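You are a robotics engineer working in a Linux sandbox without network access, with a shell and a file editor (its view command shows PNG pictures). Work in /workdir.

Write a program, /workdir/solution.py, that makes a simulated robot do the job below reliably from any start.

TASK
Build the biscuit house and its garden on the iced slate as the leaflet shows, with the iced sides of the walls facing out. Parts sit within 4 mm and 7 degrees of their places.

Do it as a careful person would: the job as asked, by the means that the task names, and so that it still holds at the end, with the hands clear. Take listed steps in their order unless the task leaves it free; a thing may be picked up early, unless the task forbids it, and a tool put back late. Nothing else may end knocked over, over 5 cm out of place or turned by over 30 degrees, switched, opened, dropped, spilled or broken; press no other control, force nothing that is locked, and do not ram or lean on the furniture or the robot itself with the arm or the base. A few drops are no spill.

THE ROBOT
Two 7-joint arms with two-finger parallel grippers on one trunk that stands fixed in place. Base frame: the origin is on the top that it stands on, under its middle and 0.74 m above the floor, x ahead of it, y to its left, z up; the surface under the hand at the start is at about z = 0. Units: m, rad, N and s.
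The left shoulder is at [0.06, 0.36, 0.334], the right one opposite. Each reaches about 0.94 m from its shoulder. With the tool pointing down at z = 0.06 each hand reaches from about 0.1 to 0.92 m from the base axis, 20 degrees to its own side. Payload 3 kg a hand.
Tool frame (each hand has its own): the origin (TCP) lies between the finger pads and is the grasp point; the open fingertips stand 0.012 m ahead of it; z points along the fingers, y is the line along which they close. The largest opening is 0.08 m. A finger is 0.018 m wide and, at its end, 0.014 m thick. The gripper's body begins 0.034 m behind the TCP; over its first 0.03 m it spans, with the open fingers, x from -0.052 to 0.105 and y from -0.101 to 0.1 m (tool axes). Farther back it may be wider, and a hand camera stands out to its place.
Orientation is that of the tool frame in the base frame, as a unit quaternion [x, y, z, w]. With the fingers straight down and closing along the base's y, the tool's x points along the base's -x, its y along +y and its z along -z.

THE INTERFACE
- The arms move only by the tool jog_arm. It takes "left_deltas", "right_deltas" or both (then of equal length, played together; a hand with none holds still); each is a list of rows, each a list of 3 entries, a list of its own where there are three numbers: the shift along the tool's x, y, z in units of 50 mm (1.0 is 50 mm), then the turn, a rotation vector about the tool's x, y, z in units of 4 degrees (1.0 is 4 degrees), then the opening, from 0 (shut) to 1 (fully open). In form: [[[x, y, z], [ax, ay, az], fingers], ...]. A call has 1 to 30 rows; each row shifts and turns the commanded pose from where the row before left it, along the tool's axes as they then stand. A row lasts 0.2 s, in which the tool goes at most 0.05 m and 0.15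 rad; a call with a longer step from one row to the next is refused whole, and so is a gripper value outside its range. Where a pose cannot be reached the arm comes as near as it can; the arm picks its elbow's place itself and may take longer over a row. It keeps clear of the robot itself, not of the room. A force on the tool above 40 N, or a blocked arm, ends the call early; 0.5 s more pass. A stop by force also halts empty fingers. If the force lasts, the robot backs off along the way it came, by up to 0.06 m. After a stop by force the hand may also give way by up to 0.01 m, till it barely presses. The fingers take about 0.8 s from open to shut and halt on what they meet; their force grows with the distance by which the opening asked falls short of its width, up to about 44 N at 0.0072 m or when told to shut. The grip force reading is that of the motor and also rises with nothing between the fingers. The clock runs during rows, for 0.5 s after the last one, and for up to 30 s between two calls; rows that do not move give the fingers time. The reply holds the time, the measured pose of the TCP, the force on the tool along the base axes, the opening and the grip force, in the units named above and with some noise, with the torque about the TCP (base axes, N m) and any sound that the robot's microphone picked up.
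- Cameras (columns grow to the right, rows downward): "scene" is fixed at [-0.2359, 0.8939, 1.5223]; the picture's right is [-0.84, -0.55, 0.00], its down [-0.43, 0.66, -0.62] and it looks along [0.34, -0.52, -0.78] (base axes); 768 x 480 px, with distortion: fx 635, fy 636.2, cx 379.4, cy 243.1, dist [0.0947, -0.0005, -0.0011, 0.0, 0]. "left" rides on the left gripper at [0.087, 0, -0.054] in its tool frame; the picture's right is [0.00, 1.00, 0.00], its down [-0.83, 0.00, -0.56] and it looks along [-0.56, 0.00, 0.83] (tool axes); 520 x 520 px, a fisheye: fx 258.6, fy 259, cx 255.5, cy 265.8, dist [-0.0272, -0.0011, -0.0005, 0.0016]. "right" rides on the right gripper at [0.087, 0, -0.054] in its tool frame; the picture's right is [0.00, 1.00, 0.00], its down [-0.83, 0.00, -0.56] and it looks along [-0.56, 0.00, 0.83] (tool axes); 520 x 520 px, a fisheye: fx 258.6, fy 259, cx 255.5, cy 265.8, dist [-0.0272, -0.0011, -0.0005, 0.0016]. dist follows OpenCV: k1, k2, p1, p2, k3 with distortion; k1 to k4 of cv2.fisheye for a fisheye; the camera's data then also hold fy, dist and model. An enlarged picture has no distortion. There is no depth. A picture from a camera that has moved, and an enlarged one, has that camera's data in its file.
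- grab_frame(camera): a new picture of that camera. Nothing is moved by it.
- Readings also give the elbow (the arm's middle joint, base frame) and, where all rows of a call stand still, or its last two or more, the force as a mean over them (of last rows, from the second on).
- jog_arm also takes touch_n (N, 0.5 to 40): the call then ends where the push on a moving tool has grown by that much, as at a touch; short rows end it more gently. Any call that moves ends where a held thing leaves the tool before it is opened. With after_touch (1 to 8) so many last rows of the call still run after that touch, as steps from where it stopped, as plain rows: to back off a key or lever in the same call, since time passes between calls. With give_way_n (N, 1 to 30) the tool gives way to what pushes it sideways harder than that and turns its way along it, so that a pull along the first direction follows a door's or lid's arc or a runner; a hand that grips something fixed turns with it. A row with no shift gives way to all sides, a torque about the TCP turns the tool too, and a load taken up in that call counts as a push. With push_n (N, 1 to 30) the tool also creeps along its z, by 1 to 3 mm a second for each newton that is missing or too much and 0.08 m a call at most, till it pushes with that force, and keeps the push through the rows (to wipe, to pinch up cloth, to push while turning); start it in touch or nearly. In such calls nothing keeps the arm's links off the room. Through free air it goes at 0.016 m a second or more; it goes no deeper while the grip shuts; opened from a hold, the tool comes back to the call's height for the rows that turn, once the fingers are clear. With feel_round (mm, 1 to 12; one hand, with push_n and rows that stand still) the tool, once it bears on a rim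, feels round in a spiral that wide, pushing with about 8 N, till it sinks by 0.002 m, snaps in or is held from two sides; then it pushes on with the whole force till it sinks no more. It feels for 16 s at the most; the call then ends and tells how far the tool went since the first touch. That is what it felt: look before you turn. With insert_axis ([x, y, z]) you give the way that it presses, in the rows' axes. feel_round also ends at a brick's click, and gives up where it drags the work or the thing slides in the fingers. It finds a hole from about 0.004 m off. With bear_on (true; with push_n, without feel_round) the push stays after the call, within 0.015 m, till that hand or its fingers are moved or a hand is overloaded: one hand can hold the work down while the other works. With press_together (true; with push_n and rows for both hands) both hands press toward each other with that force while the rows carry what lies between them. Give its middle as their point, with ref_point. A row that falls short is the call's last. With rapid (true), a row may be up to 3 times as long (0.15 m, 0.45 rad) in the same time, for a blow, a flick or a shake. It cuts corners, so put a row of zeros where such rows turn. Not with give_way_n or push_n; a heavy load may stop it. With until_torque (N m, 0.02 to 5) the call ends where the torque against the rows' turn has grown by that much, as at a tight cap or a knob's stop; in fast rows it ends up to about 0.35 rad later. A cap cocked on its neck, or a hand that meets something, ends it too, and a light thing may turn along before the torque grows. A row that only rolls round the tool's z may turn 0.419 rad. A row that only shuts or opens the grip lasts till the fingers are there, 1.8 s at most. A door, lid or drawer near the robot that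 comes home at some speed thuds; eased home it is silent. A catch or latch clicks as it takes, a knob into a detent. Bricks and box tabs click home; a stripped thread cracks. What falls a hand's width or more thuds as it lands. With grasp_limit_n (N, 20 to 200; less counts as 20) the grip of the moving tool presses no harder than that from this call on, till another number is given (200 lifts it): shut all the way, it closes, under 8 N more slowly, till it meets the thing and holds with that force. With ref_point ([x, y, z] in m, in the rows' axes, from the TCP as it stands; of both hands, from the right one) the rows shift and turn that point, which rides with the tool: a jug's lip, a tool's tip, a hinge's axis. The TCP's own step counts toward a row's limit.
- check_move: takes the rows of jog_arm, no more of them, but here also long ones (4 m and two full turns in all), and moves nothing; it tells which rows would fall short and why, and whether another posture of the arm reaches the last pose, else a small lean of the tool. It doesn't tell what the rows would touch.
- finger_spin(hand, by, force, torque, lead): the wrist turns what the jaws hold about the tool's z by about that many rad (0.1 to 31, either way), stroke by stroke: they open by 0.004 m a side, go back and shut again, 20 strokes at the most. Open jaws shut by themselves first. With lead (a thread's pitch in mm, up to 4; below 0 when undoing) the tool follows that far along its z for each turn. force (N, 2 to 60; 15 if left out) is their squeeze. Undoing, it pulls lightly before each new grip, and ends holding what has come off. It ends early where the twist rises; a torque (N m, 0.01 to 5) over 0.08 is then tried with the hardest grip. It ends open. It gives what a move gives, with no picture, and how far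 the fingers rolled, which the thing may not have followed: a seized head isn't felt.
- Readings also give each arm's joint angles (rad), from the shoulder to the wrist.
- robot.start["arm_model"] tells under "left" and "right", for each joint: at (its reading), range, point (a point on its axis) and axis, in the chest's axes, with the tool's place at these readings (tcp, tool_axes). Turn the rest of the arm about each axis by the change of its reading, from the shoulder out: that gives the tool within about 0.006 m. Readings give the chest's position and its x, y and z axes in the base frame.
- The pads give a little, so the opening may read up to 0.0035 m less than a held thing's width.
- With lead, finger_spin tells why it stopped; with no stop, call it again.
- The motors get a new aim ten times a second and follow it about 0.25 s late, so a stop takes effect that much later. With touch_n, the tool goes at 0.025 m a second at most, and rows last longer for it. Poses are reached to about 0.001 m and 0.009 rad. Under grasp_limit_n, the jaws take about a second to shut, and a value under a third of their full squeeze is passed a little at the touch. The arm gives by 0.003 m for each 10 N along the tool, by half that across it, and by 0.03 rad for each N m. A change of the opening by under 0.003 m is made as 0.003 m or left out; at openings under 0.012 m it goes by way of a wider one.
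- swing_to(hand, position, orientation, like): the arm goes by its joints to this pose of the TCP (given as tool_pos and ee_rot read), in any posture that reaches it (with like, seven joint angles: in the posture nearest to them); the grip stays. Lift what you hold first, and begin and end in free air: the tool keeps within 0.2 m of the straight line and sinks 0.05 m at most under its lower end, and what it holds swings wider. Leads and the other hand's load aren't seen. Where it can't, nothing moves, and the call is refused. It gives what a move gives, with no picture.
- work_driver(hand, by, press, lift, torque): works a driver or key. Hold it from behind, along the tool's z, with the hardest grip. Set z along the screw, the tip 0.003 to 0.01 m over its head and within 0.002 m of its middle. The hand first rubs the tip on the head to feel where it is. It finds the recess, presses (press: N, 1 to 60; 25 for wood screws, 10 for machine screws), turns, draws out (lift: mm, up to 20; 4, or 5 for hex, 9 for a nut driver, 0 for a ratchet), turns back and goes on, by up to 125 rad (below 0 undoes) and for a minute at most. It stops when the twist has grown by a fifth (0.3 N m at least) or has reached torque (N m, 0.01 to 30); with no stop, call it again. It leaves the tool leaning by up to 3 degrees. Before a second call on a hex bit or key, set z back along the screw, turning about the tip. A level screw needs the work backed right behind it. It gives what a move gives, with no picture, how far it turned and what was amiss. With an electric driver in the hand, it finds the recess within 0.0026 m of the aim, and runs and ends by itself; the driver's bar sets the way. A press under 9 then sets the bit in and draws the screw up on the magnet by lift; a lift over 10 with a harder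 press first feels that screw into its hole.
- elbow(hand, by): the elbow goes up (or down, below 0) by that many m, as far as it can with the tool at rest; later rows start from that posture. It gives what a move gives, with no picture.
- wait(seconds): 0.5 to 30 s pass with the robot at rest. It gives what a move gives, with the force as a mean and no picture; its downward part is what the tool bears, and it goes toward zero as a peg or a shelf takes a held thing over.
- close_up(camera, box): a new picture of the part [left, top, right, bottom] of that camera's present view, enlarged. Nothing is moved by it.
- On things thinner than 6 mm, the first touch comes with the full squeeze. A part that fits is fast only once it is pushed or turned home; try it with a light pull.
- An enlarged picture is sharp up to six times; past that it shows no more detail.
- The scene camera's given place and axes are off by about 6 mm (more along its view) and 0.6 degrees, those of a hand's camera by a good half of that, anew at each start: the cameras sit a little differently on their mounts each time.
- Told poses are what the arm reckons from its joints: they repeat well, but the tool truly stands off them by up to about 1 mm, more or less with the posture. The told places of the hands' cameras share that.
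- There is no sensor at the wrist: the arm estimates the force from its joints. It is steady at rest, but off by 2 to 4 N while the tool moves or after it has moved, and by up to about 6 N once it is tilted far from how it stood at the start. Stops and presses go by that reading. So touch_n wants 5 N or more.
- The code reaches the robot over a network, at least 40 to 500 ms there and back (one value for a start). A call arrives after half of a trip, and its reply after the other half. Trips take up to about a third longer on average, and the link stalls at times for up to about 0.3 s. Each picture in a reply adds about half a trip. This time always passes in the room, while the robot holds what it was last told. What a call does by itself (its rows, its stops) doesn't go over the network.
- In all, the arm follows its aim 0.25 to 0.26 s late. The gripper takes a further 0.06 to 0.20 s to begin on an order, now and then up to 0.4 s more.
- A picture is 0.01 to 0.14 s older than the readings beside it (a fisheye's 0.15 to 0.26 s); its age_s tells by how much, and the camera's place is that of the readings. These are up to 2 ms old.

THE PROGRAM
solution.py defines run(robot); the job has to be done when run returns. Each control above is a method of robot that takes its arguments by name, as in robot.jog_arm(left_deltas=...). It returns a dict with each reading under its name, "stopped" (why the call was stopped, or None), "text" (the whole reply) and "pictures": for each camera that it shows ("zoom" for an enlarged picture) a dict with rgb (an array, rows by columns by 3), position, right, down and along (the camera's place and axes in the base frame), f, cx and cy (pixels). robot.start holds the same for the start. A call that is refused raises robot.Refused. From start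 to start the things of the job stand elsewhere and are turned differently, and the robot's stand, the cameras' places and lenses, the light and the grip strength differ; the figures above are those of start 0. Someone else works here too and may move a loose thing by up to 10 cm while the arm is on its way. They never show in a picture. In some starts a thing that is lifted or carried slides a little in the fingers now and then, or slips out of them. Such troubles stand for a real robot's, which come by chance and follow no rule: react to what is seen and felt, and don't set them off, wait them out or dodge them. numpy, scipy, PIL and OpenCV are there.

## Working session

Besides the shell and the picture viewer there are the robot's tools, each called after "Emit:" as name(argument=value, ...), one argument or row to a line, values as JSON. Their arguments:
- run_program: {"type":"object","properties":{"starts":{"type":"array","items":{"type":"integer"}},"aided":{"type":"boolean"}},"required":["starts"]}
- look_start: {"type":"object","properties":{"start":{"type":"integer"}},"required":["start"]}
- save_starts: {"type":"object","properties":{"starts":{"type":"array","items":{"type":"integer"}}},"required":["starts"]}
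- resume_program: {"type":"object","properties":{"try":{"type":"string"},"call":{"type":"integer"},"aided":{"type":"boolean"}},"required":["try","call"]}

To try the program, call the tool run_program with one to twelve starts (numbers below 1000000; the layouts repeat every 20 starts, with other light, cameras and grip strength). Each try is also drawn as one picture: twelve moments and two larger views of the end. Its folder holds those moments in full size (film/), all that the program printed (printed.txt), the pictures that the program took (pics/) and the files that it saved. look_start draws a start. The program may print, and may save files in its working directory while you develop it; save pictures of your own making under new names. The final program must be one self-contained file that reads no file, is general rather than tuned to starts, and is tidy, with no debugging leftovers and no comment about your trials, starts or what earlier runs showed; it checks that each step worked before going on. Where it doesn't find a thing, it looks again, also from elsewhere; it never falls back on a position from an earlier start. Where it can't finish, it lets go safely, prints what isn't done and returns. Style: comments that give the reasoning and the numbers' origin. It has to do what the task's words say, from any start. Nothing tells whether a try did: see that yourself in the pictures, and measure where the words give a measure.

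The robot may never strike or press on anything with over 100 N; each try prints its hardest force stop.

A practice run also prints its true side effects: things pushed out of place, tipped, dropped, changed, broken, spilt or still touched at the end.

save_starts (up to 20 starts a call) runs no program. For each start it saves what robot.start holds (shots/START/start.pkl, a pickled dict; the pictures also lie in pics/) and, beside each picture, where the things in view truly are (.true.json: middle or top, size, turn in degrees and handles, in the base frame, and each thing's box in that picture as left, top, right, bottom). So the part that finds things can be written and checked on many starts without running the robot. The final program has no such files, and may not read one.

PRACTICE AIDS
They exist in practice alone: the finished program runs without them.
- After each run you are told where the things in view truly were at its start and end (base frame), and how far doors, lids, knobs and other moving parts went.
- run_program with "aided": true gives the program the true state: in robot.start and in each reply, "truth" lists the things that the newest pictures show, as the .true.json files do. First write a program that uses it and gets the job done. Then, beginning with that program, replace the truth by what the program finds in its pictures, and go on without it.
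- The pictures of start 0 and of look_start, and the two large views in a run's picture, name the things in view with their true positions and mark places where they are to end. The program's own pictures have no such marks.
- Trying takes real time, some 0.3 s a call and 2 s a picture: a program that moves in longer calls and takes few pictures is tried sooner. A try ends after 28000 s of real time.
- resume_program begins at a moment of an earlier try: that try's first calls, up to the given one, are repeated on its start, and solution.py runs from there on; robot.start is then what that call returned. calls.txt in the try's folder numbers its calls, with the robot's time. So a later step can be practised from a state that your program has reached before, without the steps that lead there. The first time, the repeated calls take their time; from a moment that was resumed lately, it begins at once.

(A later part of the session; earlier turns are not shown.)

```bash
cd /workdir && wc -l src/*.py && cat src/a_head.py src/b_shapes.py
```

```text
   103 src/a_head.py
   354 src/b_shapes.py
   132 src/c_kin.py
   142 src/d_view.py
   167 src/e_arm.py
   212 src/f_slate.py
   427 src/g_parts.py
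   184 src/h_paths.py
   253 src/i_grasps.py
   316 src/j_looking.py
   450 src/k_building.py
  2740 total
"""Builds the biscuit house and its garden on the iced slate, in the leaflet's order.

The hand cameras are first calibrated on the slate. Every part is then found by its colour,
measured by fitting its outline, taken with a grasp that suits both its rack and its place,
measured again in the fingers together with the slate, and lowered under a force guard.
Lengths are in m, angles in rad, poses are 4x4 matrices in the base frame.
"""
import functools
import heapq
import itertools
import math
from math import pi, radians

import cv2
import numpy as np
from numpy.linalg import inv, norm
from scipy.ndimage import maximum_filter1d
from scipy.optimize import least_squares
from scipy.spatial.transform import Rotation

HANDS = ("left", "right")
OTHER = {"left": "right", "right": "left"}
X, Y, Z = np.eye(3)


class Trouble(Exception):
    """A step did not work; the caller looks again and retries, or gives the part up."""


def note(*words):
    pass


keep = show = note


# ---------------------------------------------------------------- poses

def shift(x=0.0, y=0.0, z=0.0):
    T = np.eye(4)
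    T[:3, 3] = x, y, z
    return T


def turn(rotvec):
    T = np.eye(4)
    T[:3, :3] = Rotation.from_rotvec(rotvec).as_matrix()
    return T


def planar(x, y, z, yaw=0.0):
    return shift(x, y, z) @ turn(yaw * Z)


def raised(pose, height):
    return shift(z=height) @ pose


def apply(T, points):
    return np.asarray(points, float) @ T[:3, :3].T + T[:3, 3]


def rotvec_of(T):
    return Rotation.from_matrix(T[:3, :3]).as_rotvec()


def yaw_of(T):
    return math.atan2(T[1, 0], T[0, 0])


def unit(v):
    return v / (norm(v, axis=-1, keepdims=True) + 1e-12)


def level(heading):
    return np.array([math.cos(heading), math.sin(heading), 0.0])


def tool_down(heading, lean=0.0):
    """Fingers down, the camera looking along `heading`; a lean above 0 tips the wrist that way."""
    return turn(heading * Z) @ turn((pi + lean) * Y)


def nudge(six):
    """The pose for a shift (first three numbers) and a rotation vector (last three)."""
    return shift(*six[:3]) @ turn(six[3:])


def blend(A, B, share):
    """The pose that lies so far on the straight way from A to B."""
    T = A @ turn(share * rotvec_of(inv(A) @ B))
    T[:3, 3] += share * (B[:3, 3] - A[:3, 3])
    return T


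def apart(A, B):
    """Distance and angle between two poses."""
    return norm(A[:3, 3] - B[:3, 3]), norm(rotvec_of(inv(A) @ B))


def is_within(errors, limits):
    return all(error < limit for error, limit in zip(errors, limits))


# ---------------------------------------------------------------- solids, for clearance and sight

class Solids:
    """Boxes and upright cylinders: a pose, half sizes and a flag for round ones each."""

    def __init__(self, poses=(), halves=(), rounds=()):
        self.poses = np.reshape(poses, (-1, 4, 4))
        self.halves = np.reshape(halves, (-1, 3))
        self.rounds = np.array(rounds, bool)

    def __add__(self, other):
        return Solids(np.r_[self.poses, other.poses], np.r_[self.halves, other.halves],
                      np.r_[self.rounds, other.rounds])

    def at(self, T):
        return Solids(T @ self.poses, self.halves, self.rounds)

    def grown(self, by):
        return Solids(self.poses, self.halves + by, self.rounds)

    def only(self, keep):
        return Solids(self.poses[keep], self.halves[keep], self.rounds[keep])

    def near(self, point, reach):
        return self.only(self.distances(point[None])[:, 0] < reach)

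    def beyond(self, point, reach):
        return self.only(self.distances(point[None])[:, 0] >= reach)

    def above(self, height):
        """The solids that reach higher than this."""
        return self.only(self.poses[:, 2, 3] + (np.abs(self.poses[:, 2, :3]) * self.halves).sum(1) > height)

    def _local(self, points):
        return (points - self.poses[:, None, :3, 3]) @ self.poses[:, :3, :3]

    def distances(self, points):
        """Signed distance of every point (columns) from every solid (rows)."""
        local = np.abs(self._local(points))
        local[self.rounds, :, 0] = np.hypot(local[self.rounds, :, 0], local[self.rounds, :, 1])
        local[self.rounds, :, 1] = 0
        over = local - self.halves[:, None]
        x, y, z = over[..., 0], over[..., 1], over[..., 2]
        out = np.sqrt(np.maximum(x, 0) ** 2 + np.maximum(y, 0) ** 2 + np.maximum(z, 0) ** 2)
        return out + np.minimum(np.maximum(np.maximum(x, y), z), 0)

    def distance(self, points):
        flat = np.reshape(points, (-1, 3))
        return self.distances(flat).min(0, initial=1.0).reshape(np.shape(points)[:-1])

    def hide(self, eye, points, grow=0.001):
        """Which points are hidden from the eye (slab test; the last 2 mm of a ray don't count)."""
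        start = self._local(eye[None])
        step = self._local(points - 0.002 * unit(points - eye)) - start + 1e-12
        half = self.halves[:, None] + grow
        a, b = (-half - start) / step, (half - start) / step
        enter, leave = np.minimum(a, b).max(2), np.maximum(a, b).min(2)
        return ((enter < leave) & (enter < 1) & (leave > 0)).any(0)

    def skin(self, spacing):
        """Points all over the solids' faces."""
        out = []
        for T, half, is_round in zip(self.poses, self.halves, self.rounds):
            axes = [np.linspace(-1, 1, int(2 * h / spacing) + 2) for h in half]
            grid = np.stack(np.meshgrid(*axes), -1).reshape(-1, 3)
            grid = grid[np.abs(grid).max(1) > 0.999]
            if is_round:
                grid[:, :2] /= np.maximum(norm(grid[:, :2], axis=1, keepdims=True), 1)
            out.append(apply(T, grid * half))
        return np.concatenate(out)


def box(x, y, z, is_round=False):
    """A box from its ranges; a single number r stands for -r to r."""
    spans = np.array([(-s, s) if np.isscalar(s) else sorted(s) for s in (x, y, z)], float)
    return Solids([shift(*spans.mean(1))], [np.diff(spans)[:, 0] / 2], [is_round])


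def post(radius, z):
    return box(radius, radius, z, True)


def union(solids):
    return sum(solids, Solids())


# The hand in its tool frame, measured on one hand with the other's camera. It lies within the
# robot's data (body from 0.034 behind the TCP, x -0.052 to 0.105, y +-0.101).
PALM = box(0.024, 0.101, (-0.034, -0.055)) + box(0.031, 0.102, (-0.055, -0.100))
HAND_BODY = union([
    PALM,
    box((-0.053, -0.024), 0.019, (-0.042, -0.084)),                             # box on its back
    box((0.074, 0.110), 0.016, (-0.046, -0.084)),                               # camera
    box((0.030, 0.075), 0.010, (-0.066, -0.100)),                               # camera stalk
    box(0.046, 0.095, (-0.100, -0.150))])                                       # flange
PAD_MIDDLE, PAD_END = 0.0035, 0.012     # the pads run from -0.005 to 0.012 along the tool
MAX_GAP = 0.08


def fingers(gap):
    """Both fingers: a pad 16 mm thick, then a shank that slants outwards."""
    steps = [(0.009, 0.0, 0.016, (-0.005, PAD_END)), (0.010, 0.008, 0.022, (-0.014, -0.005)),
             (0.011, 0.011, 0.027, (-0.034, -0.014))]
    return union(box(x, (side * (gap / 2 + a), side * (gap / 2 + b)), z)
                 for side in (1, -1) for x, a, b, z in steps)


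@functools.cache
def finger_skin(gap, spacing=0.004):
    return fingers(gap).skin(spacing)


BODY_SKIN = HAND_BODY.skin(0.009)
COARSE_BODY_SKIN = HAND_BODY.skin(0.035)


# ---------------------------------------------------------------- the parts

class Mesh:
    """Lofts (stacks of anticlockwise rings) with points along their edges, to predict outlines."""

    def __init__(self, lofts, spacing=0.002):
        self.faces = []
        for rings in map(np.array, lofts):
            self.faces += [rings[0][::-1], rings[-1]]
            for low, high in zip(rings, rings[1:]):
                self.faces += [np.array([low[i - 1], low[i], high[i], high[i - 1]])
                               for i in range(len(low))]
        edges = {}
        for face in self.faces:
            normal = unit(np.cross(face, np.roll(face, -1, 0)).sum(0))
            for a, b in zip(face, np.roll(face, -1, 0)):
                edges.setdefault(tuple(sorted([tuple(a), tuple(b)])), []).append(normal)
        rows = []
        for (a, b), normals in edges.items():
            a, b = np.array(a), np.array(b)
            n = max(1, round(norm(b - a) / spacing))
            rows += [[a + (b - a) * (i + 0.5) / n, unit(b - a), *normals] for i in range(n)]
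        self.points, self.tangents, self.normals_a, self.normals_b = np.swapaxes(rows, 0, 1)


def lathe(profile, section=(1.0,) * 24):
    """Rings for (radius, height) pairs; `section` scales the radius round the circle."""
    angles = np.arange(len(section)) * 2 * pi / len(section)
    ring = np.c_[np.cos(angles) * section, np.sin(angles) * section, 0 * angles]
    return [r * ring + z * Z for r, z in profile]


def slab(right_half, thickness):
    """An upright biscuit from the right half of its outline (x, z)."""
    outline = list(right_half) + [(-x, z) for x, z in reversed(right_half) if x > 0]
    return [[(x, y, z) for x, z in outline] for y in (thickness / 2, -thickness / 2)]


class Kind:
    """What is known of one sort of part. Its frame has the origin under its middle and z up;
    the icing of a wall or gable is on its -y side.

    grips: (frame between the pads, width there, cost). turns: the angles about its z that leave it
    looking the same. leans: those of the tool, in degrees, that suit it. rack: what holds it on its
    board, so high above that as `rest` says; a part without one may lie about anywhere. pinches: for
    a part that 20 N would dent, by how much the opening falls short of its width, try by try.
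    """

    def __init__(self, name, colours, lofts, solids, grips, turns, leans, rack=None, rest=0.0, pinches=()):
        self.name, self.colours, self.mesh, self.solids = name, colours, Mesh(lofts), solids
        self.grips, self.turns, self.leans, self.pinches = grips, turns, np.radians(leans), pinches
        self.is_loose, self.is_round = rack is None, len(turns) > 6
        self.rack, self.rest = rack or Solids(), rest
        self.skin = solids.skin(0.012)
        self.middle = (self.mesh.points.max(0) + self.mesh.points.min(0)) / 2
        self.radius = norm(self.mesh.points - self.middle, axis=1).max()
        # It is looked for near its top, where neighbours hide least of it.
        self.slice = 0.008 if self.is_loose else 0.8 * self.mesh.points[:, 2].max()

    def rack_under(self, pose):
        return self.rack.at(pose) if is_upright(pose) else Solids()


def is_upright(pose):
    return pose[2, 2] > math.cos(radians(4))


def around(n):
    return np.arange(n) * 2 * pi / n


def grips(headings, height, width, x=0.0, cost=0.0):
    return [(planar(x, 0, height, heading), width, cost + 10 * abs(x)) for heading in headings]


def rails(half_length):
    return box(half_length, 0.009, (0, 0.008))


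# All sizes below were read off close-ups from several sides, to about 0.3 mm.
ROOF_PITCH = radians(35)
GABLE_OUTLINE = [(0.050, 0), (0.050, 0.036), (0.065, 0.0445), (0.0695, 0.051), (0.0655, 0.0545),
                 (0.0605, 0.048), (0.003, 0.088)]
GABLE_SOLIDS = union([box(0.050, 0.003, (0, 0.055)), box(0.0695, 0.003, (0.040, 0.0545))] + [
    box((0, side * 0.069), 0.003, (-0.030, 0)).at(shift(z=0.089) @ turn(side * ROOF_PITCH * Y))
    for side in (1, -1)])
FENCE_OUTLINE = [(0.025, 0)] + [(0.025 - 0.00625 * i, 0.032 if i % 2 else 0.027) for i in range(5)]
STAR_SECTION = (1.0, 0.925, 0.832, 0.795, 0.832, 0.925) * 6     # every 10 degrees, a point on +x
TIP_SECTION = (0.855, 0.875, 0.95, 1.0, 0.95, 0.875) * 8        # a valley on +x
STAR_THICKNESS = 0.011
ALONG_X = turn(pi / 2 * Y)
WIDE_LEANS, SMALL_LEANS = range(-30, 60, 10), range(-30, 40, 10)
# The pads press with 2 to 4 N for each mm. At about 3 N the jaws may snap shut with their full force,
# so a grip stays well under that (the first two tries only centre the part) or goes straight past it.
LIGHT_PINCH, FIRM_PINCH = (-0.0015, -0.0005, 0.0005), (0.0027,)


def gable(name):
    return Kind(name, "biscuit", [slab(GABLE_OUTLINE, 0.006)], GABLE_SOLIDS,
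                grips(around(2), 0.078, 0.006), [0.0], SMALL_LEANS, rails(0.03))


def star(name, radius):
    # It is best taken across two valleys, where flat pads centre it; else it may turn in the grip.
    askew = [a for i, a in enumerate(around(24)) if i % 4]
    return Kind(name, "green", [lathe([(radius, 0), (radius, STAR_THICKNESS)], STAR_SECTION)],
                post(0.92 * radius, (0, STAR_THICKNESS)),
                grips(around(6), 0.0105, 1.73 * radius) + grips(askew, 0.0105, 1.97 * radius, cost=2.0),
                around(6), WIDE_LEANS)


def roll_grips(x, cost=0.0):
    # Where the palm lacks room, the hand is tilted round the roll.
    return [(shift(x, 0, 0.007) @ turn(tilt * X) @ planar(0, 0, 0.005, heading), 0.014, cost + 2 * abs(tilt))
            for tilt in np.radians([0, -10, 10]) for heading in around(2)]


DOOR_GABLE, WINDOW_GABLE = gable("door gable"), gable("round window gable")
WALL = Kind("wall", "biscuit", [slab([(0.046, 0), (0.046, 0.052)], 0.006)], box(0.046, 0.003, (0, 0.052)),
            [g for x in (0, -0.015, 0.015) for g in grips(around(2), 0.046, 0.006, x)], [0.0], SMALL_LEANS,
            rails(0.03))
KNOB = 0.017        # the height of the middle of a roof's red knob
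ROOF = Kind("roof", "chocolate",
            [[[(0.035, -0.065, z), (0.035, 0.065, z), (-0.035, 0.065, z), (-0.035, -0.065, z)]
              for z in (0, 0.006)]],
            box(0.035, 0.065, (0, 0.006)) + post(0.009, (0.006, 0.026)),
            grips(around(8), KNOB, 0.0172), around(2), (-30, -15, 0, 15, 30),
            box(0.035, 0.065, (-0.008, 0)), rest=0.008, pinches=FIRM_PINCH)
# Points and tangents of the four scalloped lines of icing on a roof, which show better than its edges.
ROOF_PIPING = np.swapaxes([[(side * (x + 0.004 * math.sin(a % pi)), 0.02 * a / pi, 0.0065),
                            unit(np.array([side * 0.004 * math.cos(a % pi), 0.02 / pi, 0]))]
                           for side in (1, -1) for x in (0.016, 0.028) for a in np.arange(-23.5, 24) * pi / 8], 0, 1)
ROLL_RESTS = 0.04       # it lies on two rests, so far from its middle
ROLL = Kind("wafer roll", "wafer",
            [[apply(shift(z=0.007) @ ALONG_X, r) for r in lathe([(0.007, -0.06), (0.007, 0.06)])]],
            post(0.007, (-0.06, 0.06)).at(shift(z=0.007) @ ALONG_X),
            [g for x in (0, -0.012, 0.012, -0.024, 0.024) for g in roll_grips(x, 3500 * x * x)], around(2), WIDE_LEANS,
            union(box(0.004, 0.013, (-0.007, 0.005)).at(shift(x)) for x in (-ROLL_RESTS, ROLL_RESTS)),
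            rest=0.007, pinches=LIGHT_PINCH)
STICK = Kind("chocolate stick", "chocolate", [lathe([(0.004, 0), (0.004, 0.071), (0.003, 0.072)])],
             post(0.004, (0, 0.072)), grips(around(12), 0.058, 0.008), around(12), SMALL_LEANS,
             post(0.011, (0, 0.015)))
STARS = [star("large star", 0.0285), star("medium star", 0.02375), star("small star", 0.019),
         star("tiny star", 0.01425)]
# The tip has eight ribs and, like a star, sits best with a valley towards each pad. Beside a board's
# edge the fingers may have to take it higher up, where they hold less of it.
TIP = Kind("meringue tip", "meringue",
           [lathe([(0.011, 0), (0.011, 0.017)], TIP_SECTION) + lathe([(0.010, 0.0171), (0.001, 0.033)], (1.0,) * 48)],
           post(0.010, (0, 0.020)) + post(0.006, (0.020, 0.033)),
           [g for height, cost in ((0.0105, 0.0), (0.015, 0.7), (0.020, 2.5))
            for askew, width in ((0, 0.019), (-1, 0.020), (1, 0.020), (2, 0.0205))
            for g in grips(around(8) + askew * pi / 16, height, width, cost=cost + 3 * abs(askew))],
           around(16), WIDE_LEANS, pinches=LIGHT_PINCH)
SNOWMAN = Kind("snowman", "sugar red chocolate",
               [lathe([(0.0135, 0), (0.0135, 0.018), (0.011, 0.023), (0.010, 0.026), (0.010, 0.0365),
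                       (0.0078, 0.040), (0.007, 0.0401), (0.006, 0.048)])],
               post(0.0135, (0, 0.024)) + post(0.010, (0.024, 0.040)) + post(0.007, (0.040, 0.048)),
               grips(around(12), 0.035, 0.020), around(12), WIDE_LEANS)
# A fence is taken by its ends, askew where room is short: across its faces the palm would meet the roof.
FENCE = Kind("fence", "wafer", [slab(FENCE_OUTLINE, 0.006)], box(0.025, 0.003, (0, 0.032)),
             [g for a in np.radians([0, -10, 10, -20, 20]) for height in (0.0235, 0.028)
              for g in grips(around(2) + pi / 2 + a, height, 0.050, cost=5 * abs(a) + 100 * (height - 0.0235))],
             around(2), range(-30, 35, 5), rails(0.018))

# The slate's frame: origin under its middle, x along its long side, the fences on its -y side.
SLATE_HALF, SLATE_TOP = (0.130, 0.100), 0.012
ICING_HALF, ICING_TOP = (0.1253, 0.0954), 0.015
SEAT = 0.016        # the floor of the grooves and sockets
HOUSE, FLOOR_HALF, RAIL_TOP = (-0.042, 0.026), (0.0429, 0.0465), 0.025
SOCKET, SOCKET_TOP, SOCKET_BORE = (0.090, 0.030), 0.028, 0.0042
RING, RING_TOP, RING_BORE = (0.085, -0.062), 0.021, 0.0142
FENCE_SLOTS, FENCE_SLOT_HALF, FENCE_RAIL_TOP = [(-0.088, -0.080), (0.004, -0.080)], (0.0253, 0.0032), 0.023
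SLATE_SOLIDS = union([box(*SLATE_HALF, (0, ICING_TOP)),
                      box(0.056, 0.059, (ICING_TOP, RAIL_TOP)).at(shift(*HOUSE)),
                      post(0.011, (ICING_TOP, SOCKET_TOP)).at(shift(*SOCKET)),
                      post(0.019, (ICING_TOP, RING_TOP)).at(shift(*RING))]
                     + [box(0.031, 0.009, (ICING_TOP, FENCE_RAIL_TOP)).at(shift(*s)) for s in FENCE_SLOTS])
BOARD_HALF, BOARD_TOP = (0.140, 0.130), 0.010


HOVER = 0.012       # a held part is measured so far above the mouth of its place
STICK_TOP = SEAT + 0.072


class Place:
    """Where a part belongs on the slate, and its way there: it is measured at the first pose,
    lined up 3 mm over the mouth, which lies `depth` above its seat, and let go `drop` above that."""

    def __init__(self, kind, pose, depth, drop=0.0):
        self.kind, self.pose = kind, pose
        self.part, self.is_done = None, False       # what sits there, and whether it sits well enough
        self.way = [raised(pose, height) for height in (depth + HOVER, depth + 0.003, drop)]
        self.is_slot = abs(pose[2, 3] - SEAT) < 1e-6
        self.is_in_tree = math.dist(pose[:2, 3], SOCKET) < 1e-6
        self.failures = []      # the arms and grasps with which it could not be filled
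        self.mendings = self.drags = 0


def wall_place(house, side):
    # A wall has only 0.5 mm of play between the gables, whose edges are 60 mm high there. So it
    # goes down between them askew, which leaves 3 mm, and is straightened over its groove.
    place = Place(WALL, house @ planar(side * 0.0466, 0, 0, side * pi / 2), RAIL_TOP - SEAT)
    askew = house @ planar(side * 0.028, 0, 0, side * pi / 2 + radians(23))
    place.way[:1] = [raised(askew, 0.095), raised(askew, 0.020)]
    return place


def roof_place(house, side):
    # A roof's lower edge rests in the corner of the gables' hooks, which are 8 mm high. It comes
    # down 3 mm uphill of them, and is let go 1 mm from them and 1 mm above the gables.
    slope = house @ shift(side * 0.0605, 0, 0.048) @ turn(side * ROOF_PITCH * Y)
    place = Place(ROOF, slope @ shift(-side * 0.035), 0)
    place.way = [place.pose @ shift(-side * uphill, 0, above)
                 for uphill, above in ((0.003, 0.018), (0.003, 0.004), (0.001, 0.001))]
    return place


def tree_place(kind, tier):
    # The palm, 48 mm above a held star's underside, must stay 4 mm over the stick's top:
    # the lowest stars slide down the rest by themselves.
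    seat = SOCKET_TOP + tier * STAR_THICKNESS
    return Place(kind, shift(*SOCKET, seat), STICK_TOP - seat, max(0.0007, STICK_TOP - 0.044 - seat))


def leaflet():
    """The places in the order of the leaflet's steps 2 to 10 (step 1 is the slate itself)."""
    house, groove = shift(*HOUSE, SEAT), RAIL_TOP - SEAT
    return [[Place(WINDOW_GABLE, house @ planar(0, 0.0501, 0, pi), groove),
             Place(DOOR_GABLE, house @ planar(0, -0.0501, 0), groove)],
            [wall_place(house, side) for side in (1, -1)],
            [roof_place(house, side) for side in (1, -1)],
            # The roll lies in the notch between the roofs; the fingertips must stay above them.
            [Place(ROLL, house @ planar(0, 0, 0.0888, pi / 2), 0.005, 0.003)],
            [Place(STICK, shift(*SOCKET, SEAT), SOCKET_TOP - SEAT)],
            *([tree_place(kind, tier)] for tier, kind in enumerate(STARS + [TIP])),
            [Place(FENCE, shift(*slot, SEAT), FENCE_RAIL_TOP - SEAT) for slot in FENCE_SLOTS]
            + [Place(SNOWMAN, shift(*RING, SEAT), RING_TOP - SEAT)]]
```

```bash
cd /workdir && cat src/i_grasps.py
```

```text
# ---------------------------------------------------------------- choosing a grasp

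APPROACH = 0.06         # the hand looks at a part from so far above its grasp
FINGER_ROOMS = (0.005, 0.0), (0.003, 1.0)   # between an open pad and the part on the way to it, and its cost
RELEASE_ROOM = 0.004    # the same, after letting go
# A hand that takes a part from the other comes from so far away, so wide open, and no nearer to it than this.
STAND_OFF, TAKING_GAP, HAND_ROOM = 0.08, 0.03, 0.018


def backed_off(tool, distance):
    """The tool lifted as steeply as it can be without moving along the line on which it closes."""
    return shift(*distance * unit(Z - tool[2, 1] * tool[:3, 1])) @ tool


def fingertip_depth(tool):
    """How far the lowest corner of a fingertip lies under the middle of the pads."""
    return -(PAD_END - PAD_MIDDLE) * tool[2, 2] + 0.009 * abs(tool[2, 0])


def slant_cost(tool):
    return 0.75 * math.acos(np.clip(-tool[2, 2], -1, 1)) ** 2 + 0.5 * tool[2, 1] ** 2


def grasps(part, grips):
    """The tool's poses in the part's frame, each with the width there and a cost for its slant."""
    kind, lies = part.kind, part.pose[2, 2] < 0.7
    floor = apply(part.pose, kind.mesh.points)[:, 2].min()
    for frame, width, cost in grips:
        for lean in np.radians(np.arange(-110, 120, 10)) if lies else kind.leans:
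            pads = part.pose @ frame @ tool_down(0, lean)
            if not lies:    # a slanting fingertip reaches lower by its corner, so the grasp moves up
                pads = backed_off(pads, fingertip_depth(tool_down(0, lean)) - (PAD_END - PAD_MIDDLE))
            if pads[2, 2] < -0.5 and abs(pads[2, 1]) < 0.6:
                pads = backed_off(pads, max(0, floor + 0.002 - pads[2, 3] + fingertip_depth(pads)))
                yield inv(part.pose) @ pads @ shift(z=-PAD_MIDDLE), width, cost + slant_cost(pads)


def rim_grasps(part):
    """The same for a wall or gable that has fallen: by its faces at any edge, or from over a face by
    two edges near one end. There the tool may be tilted, and reaches 3 to 7 mm down the edges."""
    kind, frames = part.kind, []
    corners = kind.mesh.faces[1] * [1, 0, 1]
    for a, b in zip(corners, np.roll(corners, -1, 0)):
        for share in (0.25, 0.5, 0.75) if norm(b - a) > 0.03 else ():
            edge = shift(*a + share * (b - a)) @ turn(math.atan2(b[2] - a[2], a[0] - b[0]) * Y)
            frames.append((edge @ shift(z=-0.005), 0.006, abs(share - 0.5)))
    # A gable is a wedge between its foot and its slope; the pads' friction holds it at half that angle.
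    wedge, offsets = (0.0, (0.036, 0.026, 0.016)) if kind is WALL else (ROOF_PITCH / 2, (0.032, 0.022))
    for offset, end in itertools.product(offsets, (1, -1)):
        line = turn(end * wedge * Y) @ shift(end * offset)
        x, _, z = apply(inv(line), kind.mesh.points).T
        low, high = np.percentile(z[np.abs(x) < 0.009], [0, 100])
        for face, tilt, depth in itertools.product((1, -1), np.radians([0, -7, 7, -14, 14]), (0.007, 0.0045, 0.003)):
            height = 0.003 + PAD_END - PAD_MIDDLE - depth - (high - low) / 2 * abs(tilt)
            frames.append((line @ shift(z=(low + high) / 2) @ turn((face * pi / 2 + tilt) * X) @ shift(z=height),
                           high - low, 4 * abs(tilt) + 3 * shortfall(depth, 0.007)))
    for (frame, width, cost), heading, lean in itertools.product(frames, around(2), np.radians([0, -15, 15, -30, 30])):
        slant = tool_down(heading, lean)
        grasp = frame @ raised(slant, fingertip_depth(slant) - (PAD_END - PAD_MIDDLE)) @ shift(z=-PAD_MIDDLE)
        if (part.pose @ grasp)[2, 2] < -0.7:
            yield grasp, width, cost + slant_cost(part.pose @ grasp) + abs(lean)


def crowding(tools, gap, solids, own=Solids()):
    """What it costs to have the hand at these poses among the solids; infinite if it would touch.
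    `own` is the part that lies between the fingers."""
    solids, cost = solids.near(tools[-1][:3, 3], 0.22), 0.0
    for skin, things, least, wanted in ((finger_skin(round(gap, 3)), solids, 0.001, 0.005),
                                        (BODY_SKIN, solids + own, 0.003, 0.015)):
        gaps = np.min([things.distances(apply(tool, skin)).min(1) for tool in tools], 0) - least
        if gaps.min() < 0:
            return np.inf
        cost += shortfall(gaps, wanted).sum()
    return cost


def column(scene, arm, tools, solids):
    """The cost and the postures for going down through these poses from above. It costs more where
    this arm has failed before, and on the other arm's side of the bench, since that one has to make way."""
    cost = max(0.0, -arm.side * tools[-1][1, 3] - 0.1) + sum(
        3 for failed, end in scene.dead_ends for tool in tools
        if failed is arm and is_within(apart(tool, end), (0.015, radians(18))))
    for extra, height in enumerate((TRAVEL_HEIGHT, LOW_TRAVEL_HEIGHT)):
        top = raised(tools[0], max(0.03, height - tools[0][2, 3]))
        chain = posture_chain(arm, [top] + tools, solids, arm.other.bodies(PARKING[-1]))
        if chain:
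            return cost + chain[0] + 0.5 * extra, chain[1]
    return np.inf, None


class Plan:
    """Which arm takes a part how, and its postures, from the top down, at both ends of the move."""

    def __init__(self, arm, grasp, width, opening, taking, putting=None, sequel=None):
        self.arm, self.grasp, self.width, self.opening = arm, grasp, width, opening
        self.taking, self.putting, self.cost = taking, putting, None
        self.sequel = sequel        # the other arm's plan, if the part is handed over


def cheapest(choices):
    """The best plan, or None. A choice is a cost with either a plan or further choices, whose costs
    add to it. The cheapest one is always followed up first, so most are never worked out."""
    heap, order = [(0.0, 0, choices)], itertools.count(1)
    while heap:
        cost, _, choice = heapq.heappop(heap)
        if isinstance(choice, Plan):
            choice.cost = cost
            return choice
        for extra, further in choice:
            if np.isfinite(extra):
                heapq.heappush(heap, (cost + extra, next(order), further))
    return None


def doubt(failures, arm, grasp):
    """An arm's grasp that has failed before is chosen less readily."""
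    return sum(a is arm and is_within(apart(g, grasp), (0.006, radians(15))) for a, g in failures)


def holds(options):
    """Each grasp with each opening that the fingers may have on their way to it."""
    return ((cost + extra, (grasp, width, min(width + 2 * room, MAX_GAP)))
            for grasp, width, cost in options for room, extra in FINGER_ROOMS)


def plan_move(scene, arms, part, way, failures=(), grips=None, held=None):
    """The best plan to take the part and bring it along this way (in the base frame), or None.
    If it is `held` already (grasp and width), only the putting down is planned. With grips of its own,
    the move doesn't turn the part."""
    solids, fixed, known = scene.solids(without=part) + scene.columns, scene.solids() + MAST, {}

    def once(function, *arguments, key):
        """Turning a round part at its place leads to the same poses again and again."""
        key = function, key[0], (key[1].round(4) + 0).tobytes()
        if key not in known:
            known[key] = function(*arguments)
        return known[key]

    def room_to_take(grasp, width, opening):
        taking = [backed_off(part.pose @ grasp, distance) for distance in (APPROACH, 0.025, 0)]
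        yield crowding(taking[1:], opening, solids, part.solids), room_to_put(grasp, width, opening, taking[::2])

    def room_to_put(grasp, width, opening=None, taking=None):
        for angle in [0.0] if grips else part.kind.turns:
            putting = [pose @ turn(angle * Z) @ grasp for pose in way]
            cost = slant_cost(putting[-1]) + once(crowding, [backed_off(putting[-1], 0.025)] + putting[1:],
                                                  width + 2 * RELEASE_ROOM, solids, key=(None, putting[-1]))
            for arm in arms:
                yield (cost + doubt(failures, arm, grasp),
                       postures(arm, grasp, width, opening, taking, [putting[0], putting[-1]]))

    def postures(arm, grasp, width, opening, taking, putting):
        cost, first = once(column, scene, arm, taking, fixed, key=(arm, taking[-1])) if taking else (0.0, None)
        if np.isfinite(cost):
            extra, second = once(column, scene, arm, putting, fixed, key=(arm, putting[-1]))
            yield cost + extra, Plan(arm, grasp, width, opening, first, second)

    return cheapest(room_to_put(*held) if held else
                    ((cost, room_to_take(*hold)) for cost, hold in holds(grasps(part, grips or part.kind.grips))))


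def plan_handover(scene, arms, part, way, failures):
    """For a fallen wall or gable: the plan by which one hand picks it up (unless it has done so) and
    offers it to the other, whose sequel brings it along this way. Or None."""
    kind, solids, fixed = part.kind, scene.solids(without=part) + scene.columns, scene.solids() + MAST
    sequels = [plan for grasp, width, _ in grasps(Part(kind, np.eye(4)), kind.grips) for arm in arms
               if not arm.load and (plan := plan_move(scene, [arm], part, way, held=(grasp, width)))]
    skins = np.array([apply(plan.grasp, np.r_[BODY_SKIN[::3], finger_skin(TAKING_GAP, 0.01)]) for plan in sequels])

    def room_to_take(grasp, width, opening):
        taking = [backed_off(part.pose @ grasp, distance) for distance in (APPROACH, 0.025, 0)]
        yield crowding(taking[1:], opening, solids, part.solids), partners((grasp, width, opening), taking[::2])

    def partners(hold, taking=None):
        gaps = (HAND_BODY + fingers(hold[2])).at(hold[0]).distance(skins).min(1) - HAND_ROOM
        costs = np.where(gaps > 0, 2 * shortfall(gaps, 0.02) + [plan.cost / 2 for plan in sequels], np.inf)
        for i in np.argsort(costs)[:4]:
            yield costs[i] + doubt(failures, sequels[i].arm.other, hold[0]), postures(hold, taking, sequels[i])

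    def postures(hold, taking, sequel):
        giver = sequel.arm.other
        cost, first = column(scene, giver, taking, fixed) if taking else (0.0, None)
        # The hands meet like a V, each with its wrist towards its own side.
        a, b, vee = hold[0][:3, 2], sequel.grasp[:3, 2], shift(*kind.middle)
        vee[:3, :3] = np.c_[unit(b - a), unit(np.cross(b, a)), -unit(a + b)]
        for x, y, yaw in itertools.product((0.36, 0.44), (0, -0.15, 0.15), np.radians([0, -30, 30, -60, 60])):
            pose = planar(x, y, TRAVEL_HEIGHT, giver.side * pi / 2 + yaw) @ inv(vee)
            yield (cost + abs(y) + abs(yaw)) / 2, meeting(Plan(giver, *hold, first), sequel, pose)

    def meeting(plan, sequel, pose):
        giver, taker, away = plan.arm, sequel.arm, shift(z=-STAND_OFF)
        offering = posture_chain(giver, [pose @ plan.grasp, pose @ plan.grasp @ away], fixed, taker.bodies(PARKING[-1]))
        taking = offering and posture_chain(taker, [pose @ sequel.grasp @ away, pose @ sequel.grasp], fixed,
                                            giver.bodies(offering[1][0]).beyond((pose @ plan.grasp)[:3, 3], 0.13))
        if taking and min(clearance(giver, offering[1], fixed).min(), clearance(taker, taking[1], fixed).min()) > 0.03:
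            plan.putting = offering[1]
            plan.sequel = Plan(taker, sequel.grasp, sequel.width, TAKING_GAP, taking[1], sequel.putting)
            yield (offering[0] + taking[0]) / 4, plan

    if not sequels:
        return None
    for arm in arms:
        if arm.load:
            return cheapest(partners((arm.grasp, arm.gap, arm.gap + 2 * RELEASE_ROOM)))
    return cheapest((cost, room_to_take(*hold)) for cost, hold in holds(rim_grasps(part)))


def plan_drag(scene, arms, part):
    """For a star that lies where no hand fits round it: a plan to draw it into the open with one
    fingertip on its top, and the shift. The open hand slants so that the rest of it stays clear."""
    solids, fixed = (scene.solids(without=part) + scene.columns).near(part.middle, 0.35), scene.solids() + MAST
    floor, radius = scene.floor(part.middle), part.kind.radius
    low, tall = solids.above(floor + 0.002), fixed.above(0.06)
    slants = []     # each with its lowest corner at the origin
    for heading, lean, tilt in itertools.product(around(36), (30, 40, 50), (-40, -30, -20, -10, 10, 20, 30, 40)):
        slant = tool_down(heading, radians(lean)) @ turn(radians(tilt) * X)
        corners = apply(slant, finger_skin(MAX_GAP))
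        slants.append(shift(*-corners[corners[:, 2].argmin()]) @ slant)

    def openness(point):
        """Beyond 0.2 from the arms' columns, 0.11 from other tall things and 0.03 from low ones, a hand is free."""
        return (min(0.2, scene.columns.distance(point + 0.06 * Z)) + min(0.11, tall.distance(point + 0.06 * Z))
                + 2 * min(0.03, low.distance(point) - radius))

    def touches(step):
        # Pressed ahead of its middle, the star trails behind the fingertip instead of swerving.
        for ahead, aside, cost in ((0.4, 0, 0.0), (0.6, 0, 0.4), (0.6, -0.8, 0.8), (0.6, 0.8, 0.8)):
            spot = part.middle + apply(turn(aside * Z), ahead * radius * unit(step)) + STAR_THICKNESS / 2 * Z
            for tool in shift(*spot) @ slants:
                if solids.distance(apply(tool, COARSE_BODY_SKIN)).min() > 0.003:
                    yield cost + slant_cost(tool), room([raised(tool, APPROACH), tool, shift(*step) @ tool])

    def room(tools):
        yield crowding(tools + [blend(*tools[1:], 0.5)], MAX_GAP, solids), postures(tools)

    def postures(tools):
        for arm in arms:
            cost, chain = column(scene, arm, tools, fixed)
            yield cost, Plan(arm, inv(part.pose) @ tools[1], None, MAX_GAP, chain)

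    def gain(step):
        line = part.middle + np.outer(np.linspace(0, 1, 12), step)
        gaps = low.distance(line)
        is_free = gaps.min() >= min(gaps[0], radius) and {scene.floor(point) for point in line} == {floor}
        return is_free * (openness(line[-1]) - openness(line[0]) - 0.1 * norm(step))

    ways = [step for length in (0.03, 0.06, 0.10, 0.15)
            for step in sorted((length * level(heading) for heading in around(24)), key=gain)[-2:]]
    for step in sorted(ways, key=gain, reverse=True):
        if gain(step) > 0.01 and (plan := cheapest(touches(step))):
            return plan, step
    return None, None
```

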